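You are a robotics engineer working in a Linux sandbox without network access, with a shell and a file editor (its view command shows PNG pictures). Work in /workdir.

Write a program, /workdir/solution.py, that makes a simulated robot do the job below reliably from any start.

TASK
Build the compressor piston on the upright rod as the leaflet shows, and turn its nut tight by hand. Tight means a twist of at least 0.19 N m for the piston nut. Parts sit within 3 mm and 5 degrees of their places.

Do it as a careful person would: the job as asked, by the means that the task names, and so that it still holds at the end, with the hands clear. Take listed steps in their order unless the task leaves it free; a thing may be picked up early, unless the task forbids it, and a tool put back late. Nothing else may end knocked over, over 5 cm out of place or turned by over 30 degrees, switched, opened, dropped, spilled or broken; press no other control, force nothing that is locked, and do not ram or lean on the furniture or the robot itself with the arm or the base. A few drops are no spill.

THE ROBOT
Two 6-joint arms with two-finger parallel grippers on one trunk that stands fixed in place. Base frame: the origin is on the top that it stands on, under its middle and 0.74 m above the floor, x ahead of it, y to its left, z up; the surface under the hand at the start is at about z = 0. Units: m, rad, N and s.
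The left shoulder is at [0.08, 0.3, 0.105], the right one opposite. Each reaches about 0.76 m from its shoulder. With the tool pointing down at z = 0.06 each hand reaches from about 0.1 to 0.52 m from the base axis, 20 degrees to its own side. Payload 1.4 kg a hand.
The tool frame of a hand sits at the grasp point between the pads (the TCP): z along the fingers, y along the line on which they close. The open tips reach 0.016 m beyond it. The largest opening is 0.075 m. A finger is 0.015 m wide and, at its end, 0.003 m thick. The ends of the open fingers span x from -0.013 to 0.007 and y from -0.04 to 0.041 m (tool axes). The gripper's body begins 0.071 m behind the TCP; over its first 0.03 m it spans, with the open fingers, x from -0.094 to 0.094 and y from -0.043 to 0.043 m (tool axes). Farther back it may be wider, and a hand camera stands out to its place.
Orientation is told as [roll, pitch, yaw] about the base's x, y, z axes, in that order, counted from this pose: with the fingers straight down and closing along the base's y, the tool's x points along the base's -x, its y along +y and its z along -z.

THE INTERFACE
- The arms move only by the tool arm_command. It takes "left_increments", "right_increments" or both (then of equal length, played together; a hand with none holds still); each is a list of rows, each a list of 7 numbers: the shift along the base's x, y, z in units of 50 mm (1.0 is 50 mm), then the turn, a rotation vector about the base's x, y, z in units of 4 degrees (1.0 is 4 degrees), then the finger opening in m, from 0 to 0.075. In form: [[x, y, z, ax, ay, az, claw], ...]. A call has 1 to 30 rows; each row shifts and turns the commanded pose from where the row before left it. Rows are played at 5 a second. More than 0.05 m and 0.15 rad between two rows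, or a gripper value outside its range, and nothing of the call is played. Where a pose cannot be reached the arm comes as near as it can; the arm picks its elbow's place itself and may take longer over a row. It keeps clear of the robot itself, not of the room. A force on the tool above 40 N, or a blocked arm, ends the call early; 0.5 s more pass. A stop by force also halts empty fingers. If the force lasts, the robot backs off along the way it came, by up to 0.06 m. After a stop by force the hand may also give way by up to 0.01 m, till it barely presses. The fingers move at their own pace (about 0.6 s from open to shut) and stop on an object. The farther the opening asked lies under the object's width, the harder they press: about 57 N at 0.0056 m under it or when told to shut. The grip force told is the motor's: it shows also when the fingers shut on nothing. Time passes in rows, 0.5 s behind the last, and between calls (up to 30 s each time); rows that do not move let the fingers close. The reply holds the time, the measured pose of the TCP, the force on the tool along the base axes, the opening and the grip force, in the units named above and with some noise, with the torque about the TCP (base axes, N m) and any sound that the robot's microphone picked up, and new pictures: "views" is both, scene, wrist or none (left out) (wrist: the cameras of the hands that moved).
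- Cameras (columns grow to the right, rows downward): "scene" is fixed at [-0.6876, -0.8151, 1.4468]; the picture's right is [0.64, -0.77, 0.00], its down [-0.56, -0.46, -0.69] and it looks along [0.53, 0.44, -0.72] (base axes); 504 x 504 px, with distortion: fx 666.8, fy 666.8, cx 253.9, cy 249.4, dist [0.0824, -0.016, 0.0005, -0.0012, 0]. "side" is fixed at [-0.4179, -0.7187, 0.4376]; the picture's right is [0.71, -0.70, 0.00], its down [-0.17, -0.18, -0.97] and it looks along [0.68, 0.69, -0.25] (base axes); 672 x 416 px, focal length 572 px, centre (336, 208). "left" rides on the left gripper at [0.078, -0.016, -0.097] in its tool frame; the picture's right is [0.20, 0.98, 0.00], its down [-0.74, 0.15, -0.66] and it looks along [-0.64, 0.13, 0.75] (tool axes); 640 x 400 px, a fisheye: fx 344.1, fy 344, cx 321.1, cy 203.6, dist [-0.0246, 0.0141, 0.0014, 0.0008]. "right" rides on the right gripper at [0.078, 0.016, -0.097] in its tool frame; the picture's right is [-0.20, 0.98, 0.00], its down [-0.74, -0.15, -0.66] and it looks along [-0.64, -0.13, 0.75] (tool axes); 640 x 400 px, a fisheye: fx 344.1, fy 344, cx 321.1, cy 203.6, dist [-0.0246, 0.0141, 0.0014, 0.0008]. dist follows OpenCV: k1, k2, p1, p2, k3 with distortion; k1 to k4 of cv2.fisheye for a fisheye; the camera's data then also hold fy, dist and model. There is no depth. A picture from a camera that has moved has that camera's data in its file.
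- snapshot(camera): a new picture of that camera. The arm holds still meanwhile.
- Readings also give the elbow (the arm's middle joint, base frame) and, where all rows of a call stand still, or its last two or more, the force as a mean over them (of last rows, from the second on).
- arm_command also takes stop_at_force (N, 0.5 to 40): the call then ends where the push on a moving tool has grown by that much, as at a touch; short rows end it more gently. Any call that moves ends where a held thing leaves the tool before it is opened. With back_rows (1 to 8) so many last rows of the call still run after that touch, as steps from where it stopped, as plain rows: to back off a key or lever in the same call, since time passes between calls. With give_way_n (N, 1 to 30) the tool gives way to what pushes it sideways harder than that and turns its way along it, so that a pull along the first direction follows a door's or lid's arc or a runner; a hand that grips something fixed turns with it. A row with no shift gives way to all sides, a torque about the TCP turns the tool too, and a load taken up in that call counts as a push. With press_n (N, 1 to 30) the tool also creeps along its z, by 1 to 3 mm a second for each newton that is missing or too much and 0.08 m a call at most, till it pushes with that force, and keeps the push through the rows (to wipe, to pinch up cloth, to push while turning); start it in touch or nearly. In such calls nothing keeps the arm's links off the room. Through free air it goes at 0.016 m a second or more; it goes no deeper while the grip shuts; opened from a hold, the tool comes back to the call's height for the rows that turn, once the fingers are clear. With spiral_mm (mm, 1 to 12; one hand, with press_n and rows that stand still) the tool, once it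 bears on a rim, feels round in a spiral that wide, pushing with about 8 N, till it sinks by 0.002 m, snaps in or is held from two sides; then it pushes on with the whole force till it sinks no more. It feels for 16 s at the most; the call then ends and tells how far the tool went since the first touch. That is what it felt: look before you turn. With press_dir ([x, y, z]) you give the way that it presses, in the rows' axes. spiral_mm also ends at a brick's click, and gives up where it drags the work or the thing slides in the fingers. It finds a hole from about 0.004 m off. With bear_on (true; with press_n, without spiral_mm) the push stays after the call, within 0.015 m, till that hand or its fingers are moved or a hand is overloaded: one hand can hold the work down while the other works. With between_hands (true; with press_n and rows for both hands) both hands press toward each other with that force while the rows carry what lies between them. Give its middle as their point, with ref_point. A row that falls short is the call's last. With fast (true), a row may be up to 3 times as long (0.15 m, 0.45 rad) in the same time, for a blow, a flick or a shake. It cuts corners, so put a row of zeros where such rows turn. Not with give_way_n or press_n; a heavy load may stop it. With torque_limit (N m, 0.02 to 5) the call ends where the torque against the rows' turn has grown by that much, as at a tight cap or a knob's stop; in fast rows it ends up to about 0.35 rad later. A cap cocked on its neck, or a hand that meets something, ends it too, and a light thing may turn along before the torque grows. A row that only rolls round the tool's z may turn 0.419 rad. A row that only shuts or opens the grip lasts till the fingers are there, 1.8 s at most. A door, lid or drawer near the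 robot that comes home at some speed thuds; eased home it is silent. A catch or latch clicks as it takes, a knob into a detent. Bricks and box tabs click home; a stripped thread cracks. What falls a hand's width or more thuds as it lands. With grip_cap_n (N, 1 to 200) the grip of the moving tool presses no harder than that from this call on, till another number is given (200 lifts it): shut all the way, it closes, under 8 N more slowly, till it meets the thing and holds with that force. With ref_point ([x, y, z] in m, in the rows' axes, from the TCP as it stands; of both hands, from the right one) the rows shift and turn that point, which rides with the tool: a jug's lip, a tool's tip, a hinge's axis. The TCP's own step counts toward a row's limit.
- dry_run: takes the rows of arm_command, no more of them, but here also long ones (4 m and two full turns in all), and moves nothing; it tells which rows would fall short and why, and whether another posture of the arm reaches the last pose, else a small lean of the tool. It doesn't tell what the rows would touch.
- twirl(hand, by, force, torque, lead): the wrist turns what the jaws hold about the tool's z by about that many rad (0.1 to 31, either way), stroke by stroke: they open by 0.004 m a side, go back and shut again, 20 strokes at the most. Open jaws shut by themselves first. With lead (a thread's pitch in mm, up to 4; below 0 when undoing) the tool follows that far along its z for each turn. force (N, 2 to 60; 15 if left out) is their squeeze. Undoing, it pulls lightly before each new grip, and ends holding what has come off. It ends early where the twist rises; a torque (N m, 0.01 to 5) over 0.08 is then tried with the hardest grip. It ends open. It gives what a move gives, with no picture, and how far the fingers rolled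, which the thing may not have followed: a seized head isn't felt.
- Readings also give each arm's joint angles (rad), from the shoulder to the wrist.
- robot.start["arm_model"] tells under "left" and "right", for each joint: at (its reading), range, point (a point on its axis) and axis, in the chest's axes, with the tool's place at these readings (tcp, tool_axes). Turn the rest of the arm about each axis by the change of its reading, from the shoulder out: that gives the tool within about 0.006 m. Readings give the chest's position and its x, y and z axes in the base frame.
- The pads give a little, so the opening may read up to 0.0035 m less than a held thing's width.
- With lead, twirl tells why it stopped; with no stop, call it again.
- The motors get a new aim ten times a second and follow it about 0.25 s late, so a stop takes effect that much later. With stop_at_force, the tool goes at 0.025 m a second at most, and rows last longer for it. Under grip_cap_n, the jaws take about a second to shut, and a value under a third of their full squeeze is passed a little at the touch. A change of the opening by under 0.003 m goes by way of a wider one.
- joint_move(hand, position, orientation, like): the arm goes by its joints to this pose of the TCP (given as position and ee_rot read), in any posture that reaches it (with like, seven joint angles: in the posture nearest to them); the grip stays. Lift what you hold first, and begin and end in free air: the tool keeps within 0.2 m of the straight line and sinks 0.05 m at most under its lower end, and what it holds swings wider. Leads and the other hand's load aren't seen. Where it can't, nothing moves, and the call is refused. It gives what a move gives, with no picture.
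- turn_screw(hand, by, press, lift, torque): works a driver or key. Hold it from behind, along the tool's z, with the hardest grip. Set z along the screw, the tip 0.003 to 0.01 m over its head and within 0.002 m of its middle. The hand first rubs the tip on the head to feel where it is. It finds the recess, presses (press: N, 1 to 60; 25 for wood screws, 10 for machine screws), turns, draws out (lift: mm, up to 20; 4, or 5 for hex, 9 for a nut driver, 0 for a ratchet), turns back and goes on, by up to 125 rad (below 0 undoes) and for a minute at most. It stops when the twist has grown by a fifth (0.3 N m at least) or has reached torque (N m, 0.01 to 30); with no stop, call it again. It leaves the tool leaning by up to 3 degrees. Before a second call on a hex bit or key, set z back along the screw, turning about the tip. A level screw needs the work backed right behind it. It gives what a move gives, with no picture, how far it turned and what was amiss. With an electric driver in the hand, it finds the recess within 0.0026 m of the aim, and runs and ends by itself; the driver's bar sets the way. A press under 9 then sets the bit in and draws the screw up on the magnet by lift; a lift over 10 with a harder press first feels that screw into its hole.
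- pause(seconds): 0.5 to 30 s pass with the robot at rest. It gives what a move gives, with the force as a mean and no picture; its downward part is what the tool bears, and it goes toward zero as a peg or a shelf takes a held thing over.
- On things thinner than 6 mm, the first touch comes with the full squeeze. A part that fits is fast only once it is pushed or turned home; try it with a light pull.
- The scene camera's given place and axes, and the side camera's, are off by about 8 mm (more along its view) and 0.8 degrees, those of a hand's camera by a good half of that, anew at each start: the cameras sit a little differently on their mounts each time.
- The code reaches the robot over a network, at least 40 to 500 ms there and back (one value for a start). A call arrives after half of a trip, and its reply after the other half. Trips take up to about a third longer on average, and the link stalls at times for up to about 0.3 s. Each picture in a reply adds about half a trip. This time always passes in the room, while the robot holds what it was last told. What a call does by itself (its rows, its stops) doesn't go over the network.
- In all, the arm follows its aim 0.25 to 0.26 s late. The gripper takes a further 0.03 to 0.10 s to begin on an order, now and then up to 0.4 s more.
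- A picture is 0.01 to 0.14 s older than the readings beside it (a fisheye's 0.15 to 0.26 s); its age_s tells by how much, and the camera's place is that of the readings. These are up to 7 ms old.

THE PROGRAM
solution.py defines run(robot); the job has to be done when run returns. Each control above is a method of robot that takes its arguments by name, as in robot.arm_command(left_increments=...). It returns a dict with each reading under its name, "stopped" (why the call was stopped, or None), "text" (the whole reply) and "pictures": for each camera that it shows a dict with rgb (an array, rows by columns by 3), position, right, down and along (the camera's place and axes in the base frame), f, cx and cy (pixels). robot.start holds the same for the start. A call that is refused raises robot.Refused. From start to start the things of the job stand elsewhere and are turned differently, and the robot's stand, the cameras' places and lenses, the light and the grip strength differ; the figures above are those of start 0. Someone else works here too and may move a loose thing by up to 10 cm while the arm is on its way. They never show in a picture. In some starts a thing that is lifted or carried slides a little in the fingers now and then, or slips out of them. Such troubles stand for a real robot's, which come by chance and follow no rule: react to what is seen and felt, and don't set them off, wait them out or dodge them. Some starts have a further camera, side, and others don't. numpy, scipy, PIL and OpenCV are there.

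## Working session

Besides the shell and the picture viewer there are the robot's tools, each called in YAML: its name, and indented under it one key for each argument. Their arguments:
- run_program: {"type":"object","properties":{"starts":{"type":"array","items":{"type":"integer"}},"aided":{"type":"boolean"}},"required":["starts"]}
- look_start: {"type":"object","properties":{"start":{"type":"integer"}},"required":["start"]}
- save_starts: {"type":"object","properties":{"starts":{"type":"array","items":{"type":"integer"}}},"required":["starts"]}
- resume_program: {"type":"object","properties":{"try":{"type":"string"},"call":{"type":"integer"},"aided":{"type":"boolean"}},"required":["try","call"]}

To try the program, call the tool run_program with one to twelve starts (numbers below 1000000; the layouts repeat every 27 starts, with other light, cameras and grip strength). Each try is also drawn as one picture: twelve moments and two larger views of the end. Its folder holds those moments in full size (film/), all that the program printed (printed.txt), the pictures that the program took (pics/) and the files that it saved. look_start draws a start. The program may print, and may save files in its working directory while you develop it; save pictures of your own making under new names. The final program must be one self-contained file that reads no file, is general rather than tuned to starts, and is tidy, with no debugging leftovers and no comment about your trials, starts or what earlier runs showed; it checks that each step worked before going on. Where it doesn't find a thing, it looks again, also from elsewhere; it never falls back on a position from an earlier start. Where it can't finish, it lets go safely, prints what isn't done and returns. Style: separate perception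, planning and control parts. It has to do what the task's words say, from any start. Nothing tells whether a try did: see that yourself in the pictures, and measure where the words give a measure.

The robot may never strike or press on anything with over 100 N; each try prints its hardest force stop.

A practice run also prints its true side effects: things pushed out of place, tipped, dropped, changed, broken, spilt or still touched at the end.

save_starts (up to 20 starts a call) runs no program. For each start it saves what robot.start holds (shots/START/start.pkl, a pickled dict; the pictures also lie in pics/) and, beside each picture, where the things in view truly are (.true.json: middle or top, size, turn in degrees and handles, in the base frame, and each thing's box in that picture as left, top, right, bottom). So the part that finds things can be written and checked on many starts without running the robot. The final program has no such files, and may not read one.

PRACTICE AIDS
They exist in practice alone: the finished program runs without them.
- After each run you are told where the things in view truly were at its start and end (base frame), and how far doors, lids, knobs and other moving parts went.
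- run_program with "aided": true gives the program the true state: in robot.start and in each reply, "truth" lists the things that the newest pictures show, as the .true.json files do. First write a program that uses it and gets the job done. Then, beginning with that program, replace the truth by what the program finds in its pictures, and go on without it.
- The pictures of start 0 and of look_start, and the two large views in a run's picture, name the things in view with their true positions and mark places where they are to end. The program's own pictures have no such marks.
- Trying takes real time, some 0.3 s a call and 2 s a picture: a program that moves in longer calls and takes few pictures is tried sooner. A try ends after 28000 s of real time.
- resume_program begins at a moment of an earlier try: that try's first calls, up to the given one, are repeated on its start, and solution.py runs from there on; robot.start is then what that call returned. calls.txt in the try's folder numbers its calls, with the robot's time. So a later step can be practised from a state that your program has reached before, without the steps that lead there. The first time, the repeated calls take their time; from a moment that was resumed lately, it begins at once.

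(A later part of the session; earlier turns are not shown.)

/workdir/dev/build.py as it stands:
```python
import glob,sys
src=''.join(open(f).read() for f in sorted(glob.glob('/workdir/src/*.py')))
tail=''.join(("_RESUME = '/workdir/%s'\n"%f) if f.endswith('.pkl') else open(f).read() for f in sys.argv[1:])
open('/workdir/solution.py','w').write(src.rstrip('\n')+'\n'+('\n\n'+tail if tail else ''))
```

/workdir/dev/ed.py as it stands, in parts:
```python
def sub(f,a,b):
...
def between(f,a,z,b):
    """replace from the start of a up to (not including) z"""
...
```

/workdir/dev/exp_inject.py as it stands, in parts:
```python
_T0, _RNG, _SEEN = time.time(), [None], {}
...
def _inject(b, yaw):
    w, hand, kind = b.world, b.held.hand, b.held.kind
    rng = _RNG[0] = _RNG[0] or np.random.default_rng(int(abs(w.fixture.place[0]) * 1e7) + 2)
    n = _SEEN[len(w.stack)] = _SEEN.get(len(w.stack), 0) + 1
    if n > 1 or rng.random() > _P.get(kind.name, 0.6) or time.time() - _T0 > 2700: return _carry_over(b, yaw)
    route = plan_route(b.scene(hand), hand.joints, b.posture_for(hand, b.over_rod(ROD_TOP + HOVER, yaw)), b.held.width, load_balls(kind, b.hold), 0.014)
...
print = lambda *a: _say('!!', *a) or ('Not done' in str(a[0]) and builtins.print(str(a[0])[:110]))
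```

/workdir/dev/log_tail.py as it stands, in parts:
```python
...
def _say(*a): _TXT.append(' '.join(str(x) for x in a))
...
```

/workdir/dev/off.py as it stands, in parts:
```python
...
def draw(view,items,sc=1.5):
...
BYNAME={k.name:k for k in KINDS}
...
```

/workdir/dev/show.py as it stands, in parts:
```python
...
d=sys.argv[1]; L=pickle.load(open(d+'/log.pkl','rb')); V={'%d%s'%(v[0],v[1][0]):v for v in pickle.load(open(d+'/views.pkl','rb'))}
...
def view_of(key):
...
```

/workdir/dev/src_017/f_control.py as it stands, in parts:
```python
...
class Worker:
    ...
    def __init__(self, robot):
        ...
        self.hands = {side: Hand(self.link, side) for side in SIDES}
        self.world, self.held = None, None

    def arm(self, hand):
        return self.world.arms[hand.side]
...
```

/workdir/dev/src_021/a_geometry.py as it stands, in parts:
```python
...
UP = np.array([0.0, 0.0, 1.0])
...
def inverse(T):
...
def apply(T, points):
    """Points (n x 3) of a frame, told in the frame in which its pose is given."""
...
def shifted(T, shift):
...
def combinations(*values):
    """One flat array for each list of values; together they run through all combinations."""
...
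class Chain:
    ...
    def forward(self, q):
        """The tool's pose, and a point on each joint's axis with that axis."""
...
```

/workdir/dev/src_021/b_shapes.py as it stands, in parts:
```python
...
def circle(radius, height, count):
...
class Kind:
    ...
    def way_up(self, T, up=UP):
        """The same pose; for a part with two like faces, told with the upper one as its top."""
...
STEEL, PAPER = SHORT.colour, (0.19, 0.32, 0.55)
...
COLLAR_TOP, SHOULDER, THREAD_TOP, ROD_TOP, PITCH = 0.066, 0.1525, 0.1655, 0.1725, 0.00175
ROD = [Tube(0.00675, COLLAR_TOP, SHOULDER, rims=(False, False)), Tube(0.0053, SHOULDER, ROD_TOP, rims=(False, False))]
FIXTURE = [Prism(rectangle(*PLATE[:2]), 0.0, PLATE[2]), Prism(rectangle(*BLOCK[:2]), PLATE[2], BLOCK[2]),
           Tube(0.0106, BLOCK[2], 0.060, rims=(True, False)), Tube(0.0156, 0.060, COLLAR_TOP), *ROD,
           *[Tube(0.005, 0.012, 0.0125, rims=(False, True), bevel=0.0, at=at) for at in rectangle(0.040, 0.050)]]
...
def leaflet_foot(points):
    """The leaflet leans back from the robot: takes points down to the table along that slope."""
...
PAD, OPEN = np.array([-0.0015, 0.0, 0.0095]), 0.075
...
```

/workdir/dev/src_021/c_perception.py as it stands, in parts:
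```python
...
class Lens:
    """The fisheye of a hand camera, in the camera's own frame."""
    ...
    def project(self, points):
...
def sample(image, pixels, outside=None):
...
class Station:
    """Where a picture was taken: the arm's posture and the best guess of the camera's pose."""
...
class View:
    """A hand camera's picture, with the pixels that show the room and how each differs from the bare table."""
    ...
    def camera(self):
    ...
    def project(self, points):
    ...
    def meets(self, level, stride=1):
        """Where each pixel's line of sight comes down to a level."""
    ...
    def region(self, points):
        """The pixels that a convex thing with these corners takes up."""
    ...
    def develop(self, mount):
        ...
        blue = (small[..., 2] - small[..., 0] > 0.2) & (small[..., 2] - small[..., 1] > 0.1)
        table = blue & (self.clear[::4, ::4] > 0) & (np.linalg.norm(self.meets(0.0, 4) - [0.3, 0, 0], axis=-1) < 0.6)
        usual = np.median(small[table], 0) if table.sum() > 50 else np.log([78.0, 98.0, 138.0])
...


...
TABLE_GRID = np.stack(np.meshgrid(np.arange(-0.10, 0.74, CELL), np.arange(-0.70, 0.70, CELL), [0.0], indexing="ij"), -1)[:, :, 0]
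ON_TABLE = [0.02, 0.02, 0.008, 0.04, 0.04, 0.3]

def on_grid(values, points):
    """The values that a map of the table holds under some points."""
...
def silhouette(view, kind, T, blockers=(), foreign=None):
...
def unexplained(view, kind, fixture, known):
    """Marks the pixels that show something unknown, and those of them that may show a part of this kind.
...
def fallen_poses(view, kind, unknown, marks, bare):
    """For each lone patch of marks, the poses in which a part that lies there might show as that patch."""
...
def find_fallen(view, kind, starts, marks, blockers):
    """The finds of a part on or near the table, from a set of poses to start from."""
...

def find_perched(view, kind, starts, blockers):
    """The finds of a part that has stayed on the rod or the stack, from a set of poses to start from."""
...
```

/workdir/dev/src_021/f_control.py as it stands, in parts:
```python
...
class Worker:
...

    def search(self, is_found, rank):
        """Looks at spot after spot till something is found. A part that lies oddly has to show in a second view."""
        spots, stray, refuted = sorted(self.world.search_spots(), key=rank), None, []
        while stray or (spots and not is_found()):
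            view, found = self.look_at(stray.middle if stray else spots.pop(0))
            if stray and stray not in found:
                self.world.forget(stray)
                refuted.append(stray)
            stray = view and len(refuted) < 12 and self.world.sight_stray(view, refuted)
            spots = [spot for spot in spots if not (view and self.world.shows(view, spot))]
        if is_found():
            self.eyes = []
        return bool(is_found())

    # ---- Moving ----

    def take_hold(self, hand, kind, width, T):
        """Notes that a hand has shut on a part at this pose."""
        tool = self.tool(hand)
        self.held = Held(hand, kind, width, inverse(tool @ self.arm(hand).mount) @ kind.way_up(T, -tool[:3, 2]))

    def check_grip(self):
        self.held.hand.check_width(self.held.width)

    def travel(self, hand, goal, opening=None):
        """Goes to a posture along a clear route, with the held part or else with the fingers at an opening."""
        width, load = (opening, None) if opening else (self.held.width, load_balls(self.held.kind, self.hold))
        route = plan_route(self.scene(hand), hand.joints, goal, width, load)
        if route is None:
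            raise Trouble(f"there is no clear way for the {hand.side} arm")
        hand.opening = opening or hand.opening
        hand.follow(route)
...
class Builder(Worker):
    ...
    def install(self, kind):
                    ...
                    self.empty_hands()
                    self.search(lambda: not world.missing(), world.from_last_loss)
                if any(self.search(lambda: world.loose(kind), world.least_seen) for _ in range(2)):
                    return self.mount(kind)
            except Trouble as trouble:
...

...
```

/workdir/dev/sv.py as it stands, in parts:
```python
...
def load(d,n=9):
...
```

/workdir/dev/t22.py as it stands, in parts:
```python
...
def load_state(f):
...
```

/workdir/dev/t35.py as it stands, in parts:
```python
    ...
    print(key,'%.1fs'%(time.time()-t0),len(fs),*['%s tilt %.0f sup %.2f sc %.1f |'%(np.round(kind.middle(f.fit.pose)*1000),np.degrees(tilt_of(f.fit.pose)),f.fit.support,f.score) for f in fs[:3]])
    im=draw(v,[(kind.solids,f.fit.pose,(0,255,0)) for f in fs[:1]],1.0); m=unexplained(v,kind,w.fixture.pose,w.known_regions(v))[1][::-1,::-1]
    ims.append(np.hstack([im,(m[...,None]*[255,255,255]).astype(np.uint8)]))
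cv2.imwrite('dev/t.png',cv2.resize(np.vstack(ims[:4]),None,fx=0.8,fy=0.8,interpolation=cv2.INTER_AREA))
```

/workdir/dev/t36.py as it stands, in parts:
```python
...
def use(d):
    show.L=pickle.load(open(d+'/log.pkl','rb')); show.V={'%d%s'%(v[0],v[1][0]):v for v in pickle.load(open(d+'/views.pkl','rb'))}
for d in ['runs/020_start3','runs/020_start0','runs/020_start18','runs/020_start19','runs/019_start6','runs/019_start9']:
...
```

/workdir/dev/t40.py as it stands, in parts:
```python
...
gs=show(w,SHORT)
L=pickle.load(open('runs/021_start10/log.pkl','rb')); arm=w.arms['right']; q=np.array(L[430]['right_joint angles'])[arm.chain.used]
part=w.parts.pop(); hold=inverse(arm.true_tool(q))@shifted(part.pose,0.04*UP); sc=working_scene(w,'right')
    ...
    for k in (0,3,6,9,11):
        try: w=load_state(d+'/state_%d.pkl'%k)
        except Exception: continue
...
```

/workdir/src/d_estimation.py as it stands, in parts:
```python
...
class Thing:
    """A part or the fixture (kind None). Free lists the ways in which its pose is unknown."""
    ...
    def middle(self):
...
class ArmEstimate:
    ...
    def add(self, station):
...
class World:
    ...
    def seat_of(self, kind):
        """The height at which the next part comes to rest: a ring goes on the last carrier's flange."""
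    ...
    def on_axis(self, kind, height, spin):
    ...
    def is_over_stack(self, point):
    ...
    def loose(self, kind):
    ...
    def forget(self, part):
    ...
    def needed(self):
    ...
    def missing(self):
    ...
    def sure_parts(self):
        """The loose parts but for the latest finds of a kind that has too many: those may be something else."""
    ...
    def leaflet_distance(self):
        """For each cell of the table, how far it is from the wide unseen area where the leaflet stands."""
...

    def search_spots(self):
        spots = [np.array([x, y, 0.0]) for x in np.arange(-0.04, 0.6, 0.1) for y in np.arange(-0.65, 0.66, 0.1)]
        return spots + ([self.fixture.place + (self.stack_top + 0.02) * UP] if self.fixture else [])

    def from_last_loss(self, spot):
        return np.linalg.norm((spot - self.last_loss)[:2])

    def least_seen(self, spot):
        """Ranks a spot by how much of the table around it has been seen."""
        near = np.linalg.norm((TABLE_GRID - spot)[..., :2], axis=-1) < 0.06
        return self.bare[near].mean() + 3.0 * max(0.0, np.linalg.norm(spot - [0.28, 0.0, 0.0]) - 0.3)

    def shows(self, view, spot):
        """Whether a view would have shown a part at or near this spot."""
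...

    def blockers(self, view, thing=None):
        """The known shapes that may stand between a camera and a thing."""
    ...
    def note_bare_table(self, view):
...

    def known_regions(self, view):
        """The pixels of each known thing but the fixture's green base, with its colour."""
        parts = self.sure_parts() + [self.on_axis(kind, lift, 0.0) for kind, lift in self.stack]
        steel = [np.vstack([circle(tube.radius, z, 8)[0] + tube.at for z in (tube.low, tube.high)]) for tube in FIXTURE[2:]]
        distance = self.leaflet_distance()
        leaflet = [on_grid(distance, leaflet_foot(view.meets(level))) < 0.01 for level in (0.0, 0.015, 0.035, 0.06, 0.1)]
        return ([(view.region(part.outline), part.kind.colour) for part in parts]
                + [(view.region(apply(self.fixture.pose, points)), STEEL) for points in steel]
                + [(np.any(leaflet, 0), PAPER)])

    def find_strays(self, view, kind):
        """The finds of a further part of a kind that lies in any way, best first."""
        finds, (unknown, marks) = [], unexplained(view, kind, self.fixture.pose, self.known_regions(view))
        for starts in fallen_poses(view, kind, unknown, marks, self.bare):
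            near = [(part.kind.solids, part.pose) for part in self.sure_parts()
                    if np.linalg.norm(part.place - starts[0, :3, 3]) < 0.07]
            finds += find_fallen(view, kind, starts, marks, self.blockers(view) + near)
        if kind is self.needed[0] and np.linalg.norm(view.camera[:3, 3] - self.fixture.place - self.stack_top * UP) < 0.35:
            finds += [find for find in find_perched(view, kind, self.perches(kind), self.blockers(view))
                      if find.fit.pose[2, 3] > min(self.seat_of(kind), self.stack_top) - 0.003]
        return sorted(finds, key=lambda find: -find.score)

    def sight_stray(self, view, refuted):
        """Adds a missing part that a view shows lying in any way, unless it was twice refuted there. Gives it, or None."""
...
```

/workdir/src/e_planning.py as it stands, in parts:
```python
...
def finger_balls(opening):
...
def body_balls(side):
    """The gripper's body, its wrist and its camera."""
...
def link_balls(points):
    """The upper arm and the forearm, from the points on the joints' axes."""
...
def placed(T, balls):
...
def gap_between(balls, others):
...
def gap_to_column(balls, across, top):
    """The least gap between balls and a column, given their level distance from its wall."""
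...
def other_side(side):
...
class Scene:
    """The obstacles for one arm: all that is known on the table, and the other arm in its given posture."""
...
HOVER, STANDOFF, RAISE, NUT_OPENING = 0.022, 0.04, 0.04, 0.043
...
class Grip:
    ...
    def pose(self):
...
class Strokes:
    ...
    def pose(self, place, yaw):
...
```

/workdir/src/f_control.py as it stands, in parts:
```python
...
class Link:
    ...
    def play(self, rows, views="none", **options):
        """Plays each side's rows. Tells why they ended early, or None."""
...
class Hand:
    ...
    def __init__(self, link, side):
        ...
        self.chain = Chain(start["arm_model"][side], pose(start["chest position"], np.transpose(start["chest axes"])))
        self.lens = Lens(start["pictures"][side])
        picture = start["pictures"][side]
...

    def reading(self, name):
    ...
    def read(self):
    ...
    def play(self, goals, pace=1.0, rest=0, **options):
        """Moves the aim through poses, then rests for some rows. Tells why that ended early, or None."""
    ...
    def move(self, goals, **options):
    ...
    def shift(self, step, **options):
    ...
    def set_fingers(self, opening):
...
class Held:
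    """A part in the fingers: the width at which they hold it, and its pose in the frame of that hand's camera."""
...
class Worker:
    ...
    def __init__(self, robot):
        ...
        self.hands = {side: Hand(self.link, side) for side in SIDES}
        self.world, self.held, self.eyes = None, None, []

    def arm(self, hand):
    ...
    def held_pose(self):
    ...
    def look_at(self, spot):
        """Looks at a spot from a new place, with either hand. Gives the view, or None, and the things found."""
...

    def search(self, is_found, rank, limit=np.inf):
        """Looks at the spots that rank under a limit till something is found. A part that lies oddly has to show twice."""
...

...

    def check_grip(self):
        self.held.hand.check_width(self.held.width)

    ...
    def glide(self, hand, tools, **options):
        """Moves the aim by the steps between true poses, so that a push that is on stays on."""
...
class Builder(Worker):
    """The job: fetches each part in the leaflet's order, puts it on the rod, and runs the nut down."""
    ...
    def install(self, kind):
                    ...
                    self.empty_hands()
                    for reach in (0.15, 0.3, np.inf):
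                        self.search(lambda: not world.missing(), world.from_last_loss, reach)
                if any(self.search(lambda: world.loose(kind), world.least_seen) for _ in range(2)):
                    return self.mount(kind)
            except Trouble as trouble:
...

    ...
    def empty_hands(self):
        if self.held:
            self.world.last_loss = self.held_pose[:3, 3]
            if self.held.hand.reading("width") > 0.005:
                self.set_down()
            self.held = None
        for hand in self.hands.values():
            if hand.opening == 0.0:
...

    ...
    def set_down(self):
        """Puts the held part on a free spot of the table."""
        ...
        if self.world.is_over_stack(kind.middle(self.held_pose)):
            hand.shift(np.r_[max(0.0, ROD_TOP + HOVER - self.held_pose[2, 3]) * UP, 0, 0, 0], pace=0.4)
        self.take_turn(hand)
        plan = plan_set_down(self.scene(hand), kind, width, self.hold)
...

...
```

```bash
cd /workdir && export OMP_NUM_THREADS=1 && awk '/^HAND_OVER/{f=1} f' runs/023_start10/dev.txt | head -62 | cut -c1-230
```

```text
HAND_OVER 
  #41 t138 r F[-2  0 -2] Tz0.03 w49.1 lag[ -2  -1  -7 -23  17  -2]  
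  #42 t139 r F[0 0 0] Tz-0.01 w49.1 lag[ -3   0  -7 -22  17   0] pic 
   aloft r sup 0.80 seen 0.84 moved [0.1 0.5 0.1] [ 0.  -0.2]
   view found 1 fix shift [ 2.3 -0.7  0.9]
  #43 t146 l F[0 0 1] Tz-0.01 w59.2 lag[ 2  1  1  3 -5  9]  
RECEIVE 
  #44 t147 l F[ 0  0 -1] Tz-0.01 w59.2 lag[ 1  1  1  2 -6  6] pic 
   aloft l sup 0.78 seen 1.00 moved [-3.   0.1 -3.4] [ 1.3 -0.1]
  #45 t148 l F[0 0 0] Tz-0.03 w59.2 lag[-1  1  3  1 -9 -3]  
  #46 t149 l F[0 0 0] Tz0.00 w59.2 lag[-1  1  2  3 -9 -1] pic 
   aloft l sup 0.84 seen 1.00 moved [-0.2 -0.1 -0.4] [-0.7  0.2]
  #47 t150 l F[-1  0 -1] Tz0.00 w59.2 lag[-2  0 -3 11  5 -6]  
  #48 t151 l F[0 0 0] Tz0.01 w59.2 lag[-1 -1 -2  6  7 -3]  
  #49 t152 l F[1 0 0] Tz-0.02 w59.2 lag[-1 -1 -2  6  7 -5] pic 
   aloft l sup 0.73 seen 1.00 moved [-3.1  2.5 -0.1] [-1.3 -0. ]
  #50 t153 l F[0 0 0] Tz0.01 w59.2 lag[ 0  0 -1  2  3 -2]  
  #51 t154 l F[0 0 0] Tz-0.04 w59.2 lag[ 0  0  0  0  3 -2]  
  #52 t156 l F[-1  1  1] Tz-0.01 w37.6 lag[0 0 0 2 6 2]  
  #53 t157 r F[0 0 0] Tz0.00 w74.8 lag[ -2   0  -5 -16  13  -3]  
  #54 t158 r F[ 0  0 -1] Tz-0.01 w74.8 lag[-2  0  1  3 -1 -2]  
  #55 t163 r F[ 0  0 -1] Tz0.03 w74.8 lag[-2  0 -1  3  1  7]  
  #56 t164 l F[0 1 0] Tz-0.01 w37.5 lag[ 0  1 -1  6  9  1] pic 
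   aloft l sup 0.88 seen 0.86 moved [ 3.6 -2.8  2.3] [0.7 0.5]
   view found 6 fix shift [-0.6 -0.4 -0.6]
CARRY_OVER 
  #57 t170 l F[ 0  0 -1] Tz-0.02 w37.5 lag[-4  2 -4  7  9 -4] part[ -4.1   2.4 190.7] tilt[ 0.5 -0.4]  
  #58 t174 r F[1 0 0] Tz-0.02 w74.8 lag[-4  1  2 -1  1  1]  
LINE_UP 
  #59 t175 l F[ 1 -1  0] Tz-0.01 w37.4 lag[-3  3 -3 12 14 -4] part[  0.1   0.7 184.3] tilt[ 0.3 -0.3]  
   aloft l sup 0.87 seen 0.87 moved [ 0.6 -0.8 -0.3] [0.1 0.1]
   aloft r sup 0.91 seen 0.89 moved [ 0.9 -1.5  0.8] [ 0.3 -0.1]
   #60 TRI [  0.2  -2.2 182.5] [ 0.5 -0.3] moved [-0.1 -3.1 -1.8] chi [1.  4.8 2.4 1.7] TRUE [336.  -2. 182.] tilt 1
  #61 t178 l F[ 0 -1  0] Tz0.03 w37.4 lag[-2  2 -7 18 20 -8] part[  0.8  -1.1 174.7] tilt[ 0.3 -0.3]  
  #62 t179 l F[ 0 -1  0] Tz-0.02 w37.4 lag[-3  2 -8 23 17 -7] part[  0.3  -0.5 175.1] tilt[-0.  -0.4]  
  #63 t180 l F[ 0 -1  0] Tz0.02 w37.4 lag[-3  2 -5 14 11 -4] part[  0.3  -0.2 178.2] tilt[-0.4  0.3]  
SLIDE_DOWN 
  #64 t182 l F[0 0 0] Tz-0.02 w37.4 lag[-3  2 -4 16 12 -3] part[  0.2   0.2 171.1] tilt[-0.3  0.2]  
  #65 t182 l F[-1  1 -2] Tz0.01 w37.4 lag[-2  3 -5 18 15  1] part[  0.7   0.9 163.6] tilt[-0.1  0. ]  
  #66 t183 l F[ 0  0 -1] Tz0.01 w37.4 lag[-4  2 -6 18 16 -1] part[ -0.7   0.6 155.2] tilt[-0.1  0.1]  
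  #67 t184 l F[-2  0  3] Tz-0.02 w37.4 lag[-3  1  0 12 12 -1] part[ -0.2  -0.9 152.5] tilt[-0.3  0.4]  
  #68 t185 l F[0 1 2] Tz-0.01 w37.1 lag[-4  1  3  5  6 -2] part[ -0.8  -1.3 152.6] tilt[-0.7  0.8]  
RUB 
  #69 t188 l F[ 1 -2 -1] Tz0.16 w10.7 lag[0 0 0 0 0 0] part[ -1.   -1.9 151.5] tilt[-0.8  1.2]  stopped in row 9 (left hand): the held thing left the tool; the commanded pose is now the measured one
!! tall carrier: the left arm's move ended early: stopped in row 9 (left hand): the held thing left the tool; the commanded pose is now the measured one
EMPTY_HANDS 
SET_DOWN 
  #71 t190 l F[-1  2 -2] Tz0.01 w10.7 lag[ 1  0 -2  2  6  1] part[ -1.8   0.3 151.3] tilt[ 3.1 -3.2]  something holds the hand back
!! tall carrier: the left arm's move ended early: something holds the hand back
EMPTY_HANDS 
SET_DOWN 
  #73 t193 l F[-1  2  1] Tz0.02 w10.7 lag[ 1  1 -2  0  6  1] part[ -2.5   2.6 151.7] tilt[ 7.1 -7.6]  something holds the hand back
!! tall carrier: the left arm's move ended early: something holds the hand back
EMPTY_HANDS 
SET_DOWN 
  #75 t196 l F[0 1 0] Tz-0.01 w10.7 lag[-1  0 -2  1  5 -1] part[ -4.5   3.3 152.7] tilt[ 10.8 -11.9]  something holds the hand back
!! tall carrier: the left arm's move ended early: something holds the hand back
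EMPTY_HANDS 
SET_DOWN 
  #77 t198 l F[-1  1  3] Tz-0.01 w10.7 lag[ 0  0 -2  5  7  0] part[ -5.5   5.6 152.9] tilt[ 14.7 -16.2]  something holds the hand back
!! tall carrier: the left arm's move ended early: something holds the hand back
EMPTY_HANDS 
```

View /workdir/runs/023_start10/film.png

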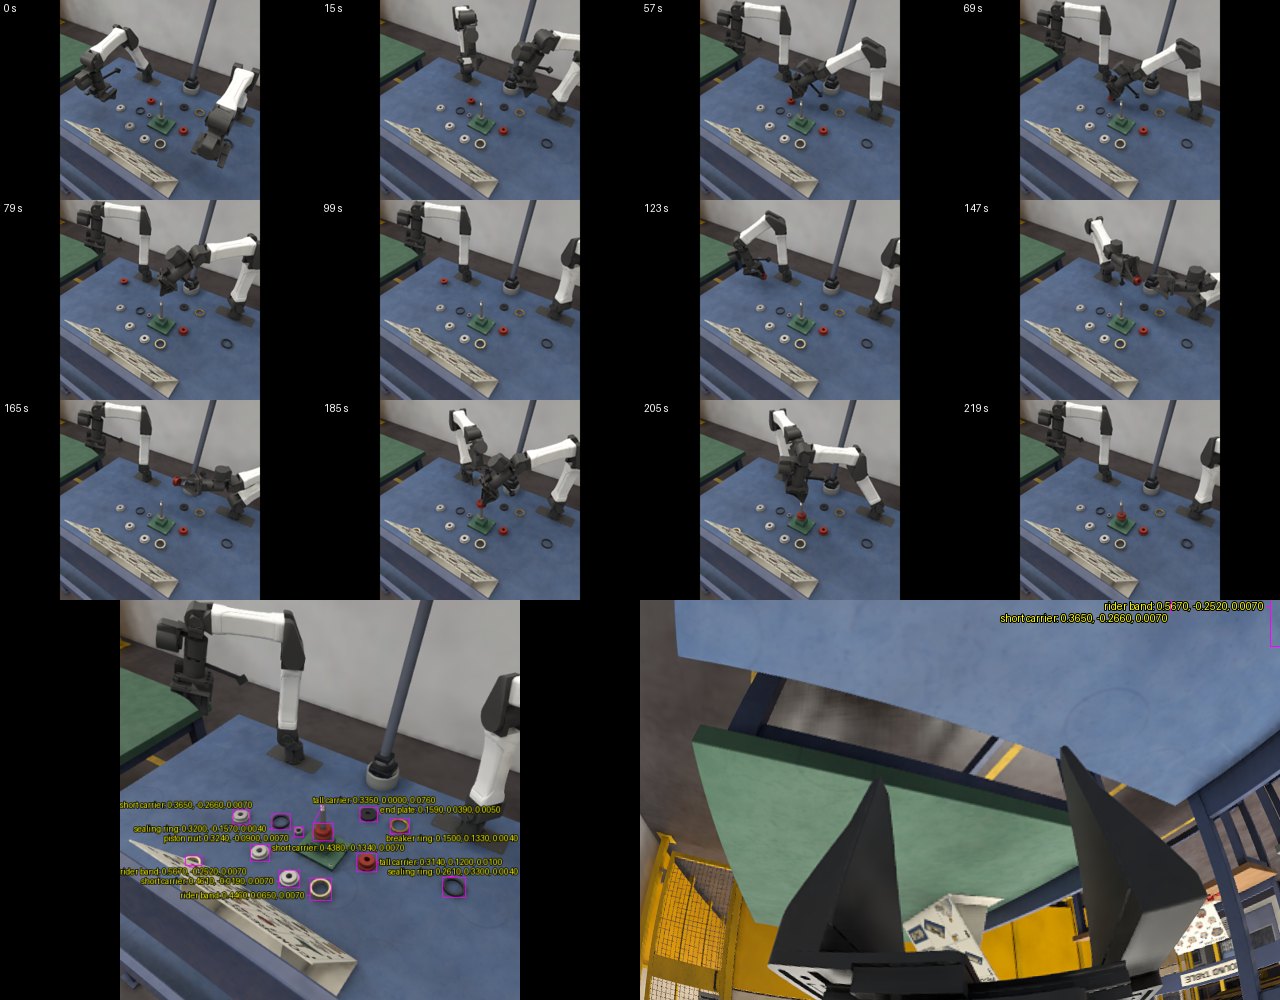

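```bash
cd /workdir && export OMP_NUM_THREADS=1 && python dev/build.py && grep -E "^DROP" runs/023_start18/dev.txt | cut -c1-60; cat > dev/t41.py <<'E'
# views that show a point
import sys
args=sys.argv[1:]; sys.argv=['x',args[0]]
from show import *
p=np.array(eval(args[1])); first=int(args[2])
for k,v in V.items():
    if v[0]<first: continue
    view=view_of(k); u=view.project(p); d=view.camera[:3,3]-p
    if sample(view.clear,u[None],0.0)[0]>0.9 and np.linalg.norm(d)<0.5: print(k,np.round(view.lens.size-u),'dist %.2f elev %.0f'%(np.linalg.norm(d),np.degrees(np.arcsin(d[2]/np.linalg.norm(d)))))
E
grep -A3 "DROP piston" runs/023_start19/dev.txt | cut -c1-100;  PYTHONPATH=dev:$PYTHONPATH python dev/t41.py runs/023_start19 "[.120,-.188,.012]" 470; awk '/DROP piston/{f=1} f' runs/023_start19/dev.txt | grep -B6 "^STRAY" | grep -E "pic|STRAY" | cut -c1-60 | paste - - | sed -E 's/t[0-9]+ ([lr]) F.*STRAY/\1/'
```

```text
DROP tall carrier 7/12 stack 0 t 77 -> (array([ 343., -112.,
DROP short carrier 6/11 stack 2 t 277 -> (array([399., 141.,
DROP sealing ring 5/7 stack 3 t 359 -> (array([281., -49.,  
DROP short carrier 6/7 stack 4 t 525 -> (array([283.,  65., 
DROP sealing ring 10/13 stack 5 t 688 -> (array([479., -65.,
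DROP breaker ring 9/12 stack 7 t 823 -> (array([293.,  71., 
DROP tall carrier 7/10 stack 8 t 1047 -> (array([281., -81.,
DROP rider band 6/10 stack 9 t 1228 -> (array([ 425., -288.,
DROP end plate 7/10 stack 10 t 1432 -> (array([251., -63.,  
DROP piston nut 10/10 stack 11 t 1304 -> (array([ 124., -192.,   12.]), array([-206.5, -143.9,   12.
!! piston nut: it is not gripped as it should be: the fingers are 0 mm apart
EMPTY_HANDS 
LET_GO 
474l [542. 347.] dist 0.38 elev 36
  #493 l piston nut [545.1  13.1  12.8] rel [211.7  59.7   7.7]
  #510 r piston nut [330.9 -64.2 166.4] rel [ -4.8 -18.7 166.3]
  #512 r piston nut [541.7   3.5  13.5] rel [208.4  50.3   8.4]
  #522 r piston nut [326.5 -67.7 161. ] rel [ -2.8 -21.2 154.5]
  #525 l piston nut [545.2  11.3  11.7] rel [212.1  58.    6.5]
  #529 l piston nut [545.6  16.3  10.9] rel [213.1  63.    5.3]
  #531 l piston nut [532.3  18.9  23. ] rel [198.8  65.4  18. ]
  #545 l piston nut [310.5 -47.  161.6] rel [-18.9  -0.8 155.1]
  #547 l piston nut [540.4  14.1  16. ] rel [207.1  60.8  10.9]
  #571 r piston nut [550.5  -3.7  14.2] rel [216.1  42.8  10.3]
  #581 r piston nut [541.2   3.6  15.3] rel [207.5  50.4  10.5]
  #584 l piston nut [543.2  33.7  22.8] rel [208.9  80.1  18.8]
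  #597 l piston nut [549.6  15.5   8.8] rel [216.2  62.    3.9]
  #604 r piston nut [325.7 -72.3 161. ] rel [ -3.7 -25.8 154.5]
  #607 l piston nut [544.8   9.9  11.6] rel [211.7  56.7   6.4]
  #614 r piston nut [ 616.5 -195.5   12.7] rel [ 284.3 -154.7  
  #619 l piston nut [540.1  14.6  17.3] rel [206.6  61.1  12.4]
  #621 l piston nut [532.4   7.5  21.6] rel [198.8  53.8  16.9]
  #624 r piston nut [543.8  -3.7  19.1] rel [209.5  42.7  15. ]
```

```bash
cd /workdir && export OMP_NUM_THREADS=1 && cat > dev/t42.py <<'E'
# surroundings of stray finds near the leaflet
from t22 import *
import re
ims=[]
for d in sorted(glob.glob('runs/02[013]_start*')):
    lines=open(d+'/dev.txt').read().splitlines(); todo=[]; key=None
    for l in lines:
        if l.startswith('INSTALL'): pass
        m=re.match(r'\s+#(\d+) t\d+ ([lr]) .* pic',l)
        if m: key=(int(m[1]),m[2])
        m=re.match(r'STRAY (.*?) \[(.*?)\].*TRUE \[(.*?)\]',l)
        if m:
            p=np.array(m[2].split(),float)/1000
            if p[0]>0.48 and abs(p[1])<0.33: todo.append((key,m[1],p,np.linalg.norm(p-np.array(m[3].split(),float)/1000)<0.035))
    if not todo: continue
    L=pickle.load(open(d+'/log.pkl','rb')); V={(v[0],v[1][0]):v for v in pickle.load(open(d+'/views.pkl','rb'))}
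    for key,name,p,real in todo[:9]:
        i,s,cam,fix,stack,held,mount,parts=V[key]; pc=dict(L[i]['pictures'][s]); pc['rgb']=cv2.imdecode(pc['rgb'],1)
        v=View(Station(s,None,cam),Lens(pc),pc['rgb'],L[i][s+'_width']).develop(mount); kind=BYNAME[name]
        w=load_state(d+'/state_%d.pkl'%len(stack)); w.fixture.pose=fix; w.parts=[Thing(BYNAME[k],T) for k,T in parts]; w.note_bare_table(v)
        fs=[f for f in w.find_strays(v,kind) if np.linalg.norm(kind.middle(f.fit.pose)-p)<0.03]
        if not fs: print(d,key,name,real,'none'); continue
        T=fs[0].fit.pose; paper=w.known_regions(v)[-1][0]*v.foreign
        o=silhouette(v,kind,T,(),paper); print(d,key,name,real,'paper around %.2f foreign around %.2f'%(o.around,silhouette(v,kind,T).around),flush=True)
        im=draw(v,[(kind.solids,T,(0,255,0) if real else (0,0,255))],1.0); x,y=np.clip(v.lens.size-v.project(kind.middle(T)),[80,64],[560,336]).astype(int)
        ims.append(cv2.putText(im[y-64:y+64,x-80:x+80].copy(),'%.2f'%o.around,(2,14),0,.5,(0,255,255),2))
    del L
while len(ims)%8: ims.append(ims[0]*0)
cv2.imwrite('dev/t.png',np.vstack([np.hstack(ims[i:i+8]) for i in range(0,len(ims),8)]))
E
PYTHONPATH=dev:$PYTHONPATH timeout 570 python dev/t42.py
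```

```text
runs/020_start3 (102, 'l') short carrier True paper around 0.39 foreign around 0.39
runs/020_start3 (182, 'l') short carrier True paper around 0.30 foreign around 0.41
runs/020_start8 (312, 'l') short carrier True none
runs/021_start1 (14, 'r') end plate False paper around 1.00 foreign around 1.00
runs/021_start11 (385, 'l') rider band True paper around 0.18 foreign around 0.32
runs/021_start13 (83, 'l') tall carrier True paper around 0.31 foreign around 0.33
runs/021_start13 (393, 'l') tall carrier True paper around 0.49 foreign around 0.53
runs/021_start13 (401, 'l') tall carrier True paper around 0.27 foreign around 0.28
runs/021_start6 (258, 'l') sealing ring True paper around 0.38 foreign around 0.38
runs/023_start17 (306, 'r') short carrier True paper around 0.33 foreign around 0.33
runs/023_start17 (478, 'r') end plate False paper around 0.34 foreign around 0.36
runs/023_start17 (488, 'r') end plate False paper around 0.53 foreign around 0.54
runs/023_start19 (120, 'l') short carrier True paper around 0.34 foreign around 0.34
runs/023_start19 (226, 'l') short carrier True paper around 0.00 foreign around 0.01
runs/023_start19 (437, 'l') end plate False paper around 1.00 foreign around 1.00
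runs/023_start19 (439, 'l') end plate False none
runs/023_start19 (493, 'l') piston nut False paper around 0.52 foreign around 0.57
runs/023_start19 (512, 'r') piston nut False paper around 0.52 foreign around 0.56
runs/023_start19 (525, 'l') piston nut False paper around 0.52 foreign around 0.55
runs/023_start19 (529, 'l') piston nut False paper around 0.56 foreign around 0.57
runs/023_start19 (531, 'l') piston nut False none
runs/023_start3 (419, 'l') rider band True paper around 0.00 foreign around 0.03
runs/023_start5 (437, 'r') piston nut True paper around 0.00 foreign around 0.06
runs/023_start5 (446, 'r') piston nut True paper around 0.00 foreign around 0.00
runs/023_start8 (568, 'l') end plate False paper around 0.53 foreign around 0.53
runs/023_start8 (582, 'r') end plate False paper around 0.49 foreign around 0.49
```

View /workdir/dev/t.png

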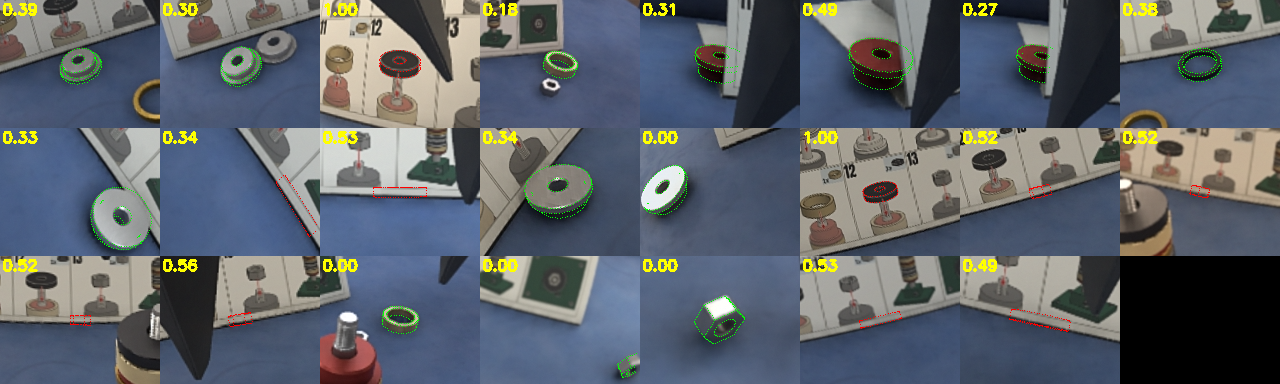

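```bash
cd /workdir && cp -r src dev/src_023 && cat > /tmp/e.py <<'E'
from ed import *
sub('c', '''def find_perched(view, kind, starts, blockers):''', '''def is_print(view, find, leaflet):
    """Whether a find is rather a drawing on the leaflet, or the leaflet's border taken for a part seen edge-on."""
    sight = find.fit.pose[:3, 3] - view.camera[:3, 3]
    facing = abs(find.fit.pose[:3, 2] @ sight) / np.linalg.norm(sight)
    return silhouette(view, find.kind, find.fit.pose, (), leaflet * view.foreign).around > min(0.8, 0.1 + 1.2 * facing)


def find_perched(view, kind, starts, blockers):''')
between('d', '    def known_regions(self, view):', '        if kind is self.needed[0] and', '''    def known_regions(self, view):
        """The pixels of each known part and of the fixture's steel, each with its colour."""
        parts = self.sure_parts() + [self.on_axis(kind, lift, 0.0) for kind, lift in self.stack]
        steel = [np.vstack([circle(tube.radius, z, 8)[0] + tube.at for z in (tube.low, tube.high)]) for tube in FIXTURE[2:]]
        return ([(view.region(part.outline), part.kind.colour) for part in parts]
                + [(view.region(apply(self.fixture.pose, points)), STEEL) for points in steel])

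    def leaflet_region(self, view):
        distance = self.leaflet_distance()
        return np.any([on_grid(distance, leaflet_foot(view.meets(level))) < 0.01 for level in (0.0, 0.015, 0.035, 0.06, 0.1)], 0)

    def find_strays(self, view, kind):
        """The finds of a further part of a kind that lies in any way, best first."""
        finds, leaflet = [], self.leaflet_region(view)
        unknown, marks = unexplained(view, kind, self.fixture.pose, self.known_regions(view) + [(leaflet, PAPER)])
        for starts in fallen_poses(view, kind, unknown, marks, self.bare):
            near = [(part.kind.solids, part.pose) for part in self.sure_parts()
                    if np.linalg.norm(part.place - starts[0, :3, 3]) < 0.07]
            finds += [find for find in find_fallen(view, kind, starts, marks, self.blockers(view) + near)
                      if not is_print(view, find, leaflet)]
''')
between('d', '    def search_spots(self):', '    def shows(self, view, spot):', '''    def search_spots(self):
        return np.vstack([SEARCH_GRID, self.fixture.place + (self.stack_top + 0.02) * UP if self.fixture else TABLE_MIDDLE])

    def from_last_loss(self, spot):
        """Ranks a spot by how far it is from where a part went missing."""
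        return np.linalg.norm((spot - self.last_loss)[:2]) / 0.15

    def least_seen(self, spot):
        """Ranks a spot by how much of the table around it has been seen."""
        near = np.linalg.norm((TABLE_GRID - spot)[..., :2], axis=-1) < 0.06
        return 0.8 * self.bare[near].mean() + 2.4 * max(0.0, np.linalg.norm(spot - TABLE_MIDDLE) - 0.3)

''')
sub('c', '''ON_TABLE = [0.02''', '''SEARCH_GRID = np.transpose(combinations(np.arange(-0.04, 0.6, 0.1), np.arange(-0.65, 0.66, 0.1), [0.0]))
TABLE_MIDDLE = np.array([0.28, 0.0, 0.0])
ON_TABLE = [0.02''')
sub('c', 'self.meets(0.0, 4) - [0.3, 0, 0]', 'self.meets(0.0, 4) - TABLE_MIDDLE')
between('f', '    def search(self, is_found, rank, limit=np.inf):', '    def check_grip(self):', '''    def search(self, is_found, rank):
        """Looks at spot after spot, and now and then at a likely one again, till something is found or all are seen.

        A part that lies oddly has to show in a second view.
        """
        if is_found():
            return True
        spots, fewest = self.world.search_spots(), self.visits.min()
        ranks, stray, refuted = np.array([rank(spot) for spot in spots]), None, []
        while stray or (self.visits.min() == fewest and not is_found()):
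            best = np.argmin(ranks + (self.visits - fewest) ** 2)
            view, found = self.look_at(stray.middle if stray else spots[best])
            self.visits += [(i == best and not stray) or bool(view and self.world.shows(view, spot)) for i, spot in enumerate(spots)]
            if stray and stray not in found:
                self.world.forget(stray)
                refuted.append(stray)
            stray = view and len(refuted) < 12 and self.world.sight_stray(view, refuted)
        return bool(is_found())

    def forget_looks(self):
        self.eyes, self.visits = [], np.zeros(len(SEARCH_GRID) + 1, int)

    # ---- Moving ----

    def take_hold(self, hand, kind, width, T):
        """Notes that a hand has shut on a part at this pose. From now on, the part may come to lie anywhere."""
        tool = self.tool(hand)
        self.held = Held(hand, kind, width, inverse(tool @ self.arm(hand).mount) @ kind.way_up(T, -tool[:3, 2]))
        self.forget_looks()

''')
sub('f', '''        self.world, self.held, self.eyes = None, None, []
''', '''        self.world, self.held = None, None
        self.forget_looks()
''')
sub('f', '''                    for reach in (0.15, 0.3, np.inf):
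                        self.search(lambda: not world.missing(), world.from_last_loss, reach)
                if any(self.search(lambda: world.loose(kind), world.least_seen) for _ in range(2)):
''', '''                    self.search(lambda: not world.missing(), world.from_last_loss)
                if self.search(lambda: world.loose(kind), world.least_seen):
''')
sub('f', '''            self.world.last_loss = self.held_pose[:3, 3]
            if self.held.hand.reading("width") > 0.005:
                self.set_down()
''', '''            self.world.last_loss = self.held_pose[:3, 3]
            empty_width = 2 * ROD[0].radius if self.world.is_over_stack(self.world.last_loss) else 0.003
            if self.held.hand.reading("width") > empty_width + 0.002:
                self.set_down()
''')
sub('f', '''            hand.shift(np.r_[max(0.0, ROD_TOP + HOVER - self.held_pose[2, 3]) * UP, 0, 0, 0], pace=0.4)
''', '''            if hand.play([shifted(hand.aim, max(0.0, ROD_TOP + HOVER - self.held_pose[2, 3]) * UP)], pace=0.4):
                return self.let_go(hand, OPEN)
''')
E
PYTHONPATH=dev:$PYTHONPATH python /tmp/e.py && python dev/build.py && grep -n "is_over_stack" src/*.py && sed -i 's/w.known_regions(v)\[-1\]\[0\]/w.leaflet_region(v)/' dev/t42.py && sed -i 's/w.known_regions(v))/w.known_regions(v)+[(w.leaflet_region(v),PAPER)])/' dev/t35.py && export OMP_NUM_THREADS=1 && PYTHONPATH=dev:$PYTHONPATH timeout 570 python dev/t42.py
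```

```text
src/d_estimation.py:231:    def is_over_stack(self, point):
src/e_planning.py:344:        lift = max(RAISE, scene.world.is_over_stack(part.middle) * (ROD_TOP + HOVER - part.place[2]))
src/f_control.py:335:            empty_width = 2 * ROD[0].radius if self.world.is_over_stack(self.world.last_loss) else 0.003
src/f_control.py:436:        if self.world.is_over_stack(kind.middle(self.held_pose)):
runs/020_start3 (102, 'l') short carrier True paper around 0.39 foreign around 0.39
runs/020_start3 (182, 'l') short carrier True paper around 0.30 foreign around 0.41
runs/020_start8 (312, 'l') short carrier True none
runs/021_start1 (14, 'r') end plate False none
runs/021_start11 (385, 'l') rider band True paper around 0.18 foreign around 0.32
runs/021_start13 (83, 'l') tall carrier True paper around 0.31 foreign around 0.33
runs/021_start13 (393, 'l') tall carrier True paper around 0.49 foreign around 0.53
runs/021_start13 (401, 'l') tall carrier True paper around 0.27 foreign around 0.28
runs/021_start6 (258, 'l') sealing ring True paper around 0.38 foreign around 0.38
runs/023_start17 (306, 'r') short carrier True paper around 0.33 foreign around 0.33
runs/023_start17 (478, 'r') end plate False none
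runs/023_start17 (488, 'r') end plate False none
runs/023_start19 (120, 'l') short carrier True paper around 0.34 foreign around 0.34
runs/023_start19 (226, 'l') short carrier True paper around 0.00 foreign around 0.01
runs/023_start19 (437, 'l') end plate False none
runs/023_start19 (439, 'l') end plate False none
runs/023_start19 (493, 'l') piston nut False none
runs/023_start19 (512, 'r') piston nut False none
runs/023_start19 (525, 'l') piston nut False none
runs/023_start19 (529, 'l') piston nut False none
runs/023_start19 (531, 'l') piston nut False none
runs/023_start3 (419, 'l') rider band True paper around 0.00 foreign around 0.03
runs/023_start5 (437, 'r') piston nut True paper around 0.00 foreign around 0.06
runs/023_start5 (446, 'r') piston nut True paper around 0.00 foreign around 0.00
runs/023_start8 (568, 'l') end plate False none
runs/023_start8 (582, 'r') end plate False none
```

```bash
cd /workdir && export OMP_NUM_THREADS=1 && cat > /tmp/e.py <<'E'
from ed import *
sub('f', '''            self.world.last_loss = self.held_pose[:3, 3]
            empty_width = 2 * ROD[0].radius if self.world.is_over_stack(self.world.last_loss) else 0.003
            if self.held.hand.reading("width") > empty_width + 0.002:
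                self.set_down()
''', '''            self.world.last_loss = self.held.kind.middle(self.held_pose)
            may_hold_rod = self.world.is_over_stack(self.world.last_loss)
            if self.held.hand.reading("width") > (self.held.width - 0.005 if may_hold_rod else 0.005):
                self.set_down()
''')
E
PYTHONPATH=dev:$PYTHONPATH python /tmp/e.py && python dev/build.py && cat > dev/t43.py <<'E'
from t22 import *
for d in sorted(glob.glob('runs/02[0123]_start*')):
    if 'would meet' not in open(d+'/dev.txt').read(): continue
    L=pickle.load(open(d+'/log.pkl','rb')); w=load_state(d+'/state_0.pkl')
    for i,r in enumerate(L):
        l=[x for x in r.get('text','').splitlines() if 'would meet' in x]
        if not l: continue
        s=l[0].split()[0]; a=w.arms[s]; o=w.arms[other_side(s)]
        q=np.array(r[s+'_joint angles'])[a.chain.used]; qo=np.array(r[other_side(s)+'_joint angles'])[o.chain.used]
        tool,pts,_=a.chain.forward(q); links=link_balls(pts); body=placed(tool,body_balls(s)); fing=placed(tool,finger_balls(r[s+'_width']))
        def col(b,c): return 1000*gap_to_column(b,np.linalg.norm(b[:,:2]-c[0][:2],axis=1)-c[1],c[2])
        sc=Scene(w,s,qo)
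        print(d[5:],i,s[0],(tool[:3,3]*1000).round(),'trunk: links %.0f body %.0f cam %.0f | pole links %.0f body %.0f | other %.0f %.0f'%(col(links,Scene.TRUNK[0]),col(body[:12],Scene.TRUNK[0]),col(body[12:],Scene.TRUNK[0]),col(links,Scene.TRUNK[1]),col(body,Scene.TRUNK[1]),1000*gap_between(body,sc.other),1000*gap_between(fing,sc.other)),l[0].split('(')[1][6:70])
    del L
E
PYTHONPATH=dev:$PYTHONPATH python dev/t43.py
```

```text
020_start18 329 r [141. 178.  32.] trunk: links 137 body 113 cam 68 | pole links 62 body 114 | other 50 38  the arm would meet the robot's body; short by 0.004 m and 0.0 r
022_start44 166 l [ 130. -172.   39.] trunk: links 130 body 95 cam 39 | pole links 56 body 85 | other 66 44  the arm would meet the robot's body; short by 0.009 m and 0.0 r
023_start19 348 r [ 99. 176.  73.] trunk: links 150 body 85 cam 31 | pole links 42 body 77 | other 55 45  the arm would meet the robot's body; short by 0.01 m and 0.0 ra
023_start19 354 r [102. 191.  44.] trunk: links 138 body 103 cam 109 | pole links 57 body 138 | other 38 22  the arm would meet the robot's body; short by 0.008 m and 0.0 r
023_start19 361 r [106. 189.  35.] trunk: links 132 body 117 cam 163 | pole links 90 body 148 | other 61 36  the arm would meet the robot's body; short by 0.003 m and 0.0 r
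023_start19 364 r [102. 177.  57.] trunk: links 108 body 72 cam 56 | pole links 64 body 103 | other 91 81  the arm would meet the robot's body; short by 0.016 m and 0.0 r
023_start19 365 r [102. 177.  57.] trunk: links 108 body 72 cam 55 | pole links 64 body 103 | other 91 81  the arm would meet the robot's body; short by 0.005 m and 0.122
```

```bash
cd /workdir && sed -i 's/1e7) + 2)/1e7) + 3)/; s/_P.get(kind.name, 0.6)/_P.get(kind.name, 0.45)/' dev/exp_inject.py && cat >> dev/exp_inject.py <<'E'
_slide_down, _SEEN2 = Builder.slide_down, set()
def _inject2(b, yaw):
    w, hand, kind, rng = b.world, b.held.hand, b.held.kind, _RNG[0]
    if len(w.stack) in _SEEN2 or rng.random() > 0.3 or time.time() - _T0 > 2700:
        _SEEN2.add(len(w.stack)); return _slide_down(b, yaw)
    _SEEN2.add(len(w.stack)); z = b.held_pose[2, 3]; to = max(w.seat_of(kind) + 0.002, z - rng.uniform(0, 0.022), (SHOULDER + 0.001) * (kind.form == 'disc'))
    b.glide(hand, [b.over_rod(z, yaw), b.over_rod(to, yaw)], pace=0.2)
    hand.set_fingers(b.held.width + 0.004); hand.move([], rest=3); hand.set_fingers(0.0); hand.move([], rest=3)
    _say('DROP2', kind.name, 'at %.0f' % (to * 1000), 'width %.1f' % (hand.reading('width') * 1000))
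    b.check_grip()
    return _slide_down(b, yaw)
Builder.slide_down = _inject2
E
python dev/build.py dev/log_tail.py dev/exp_inject.py
```

```text
(no output)
```

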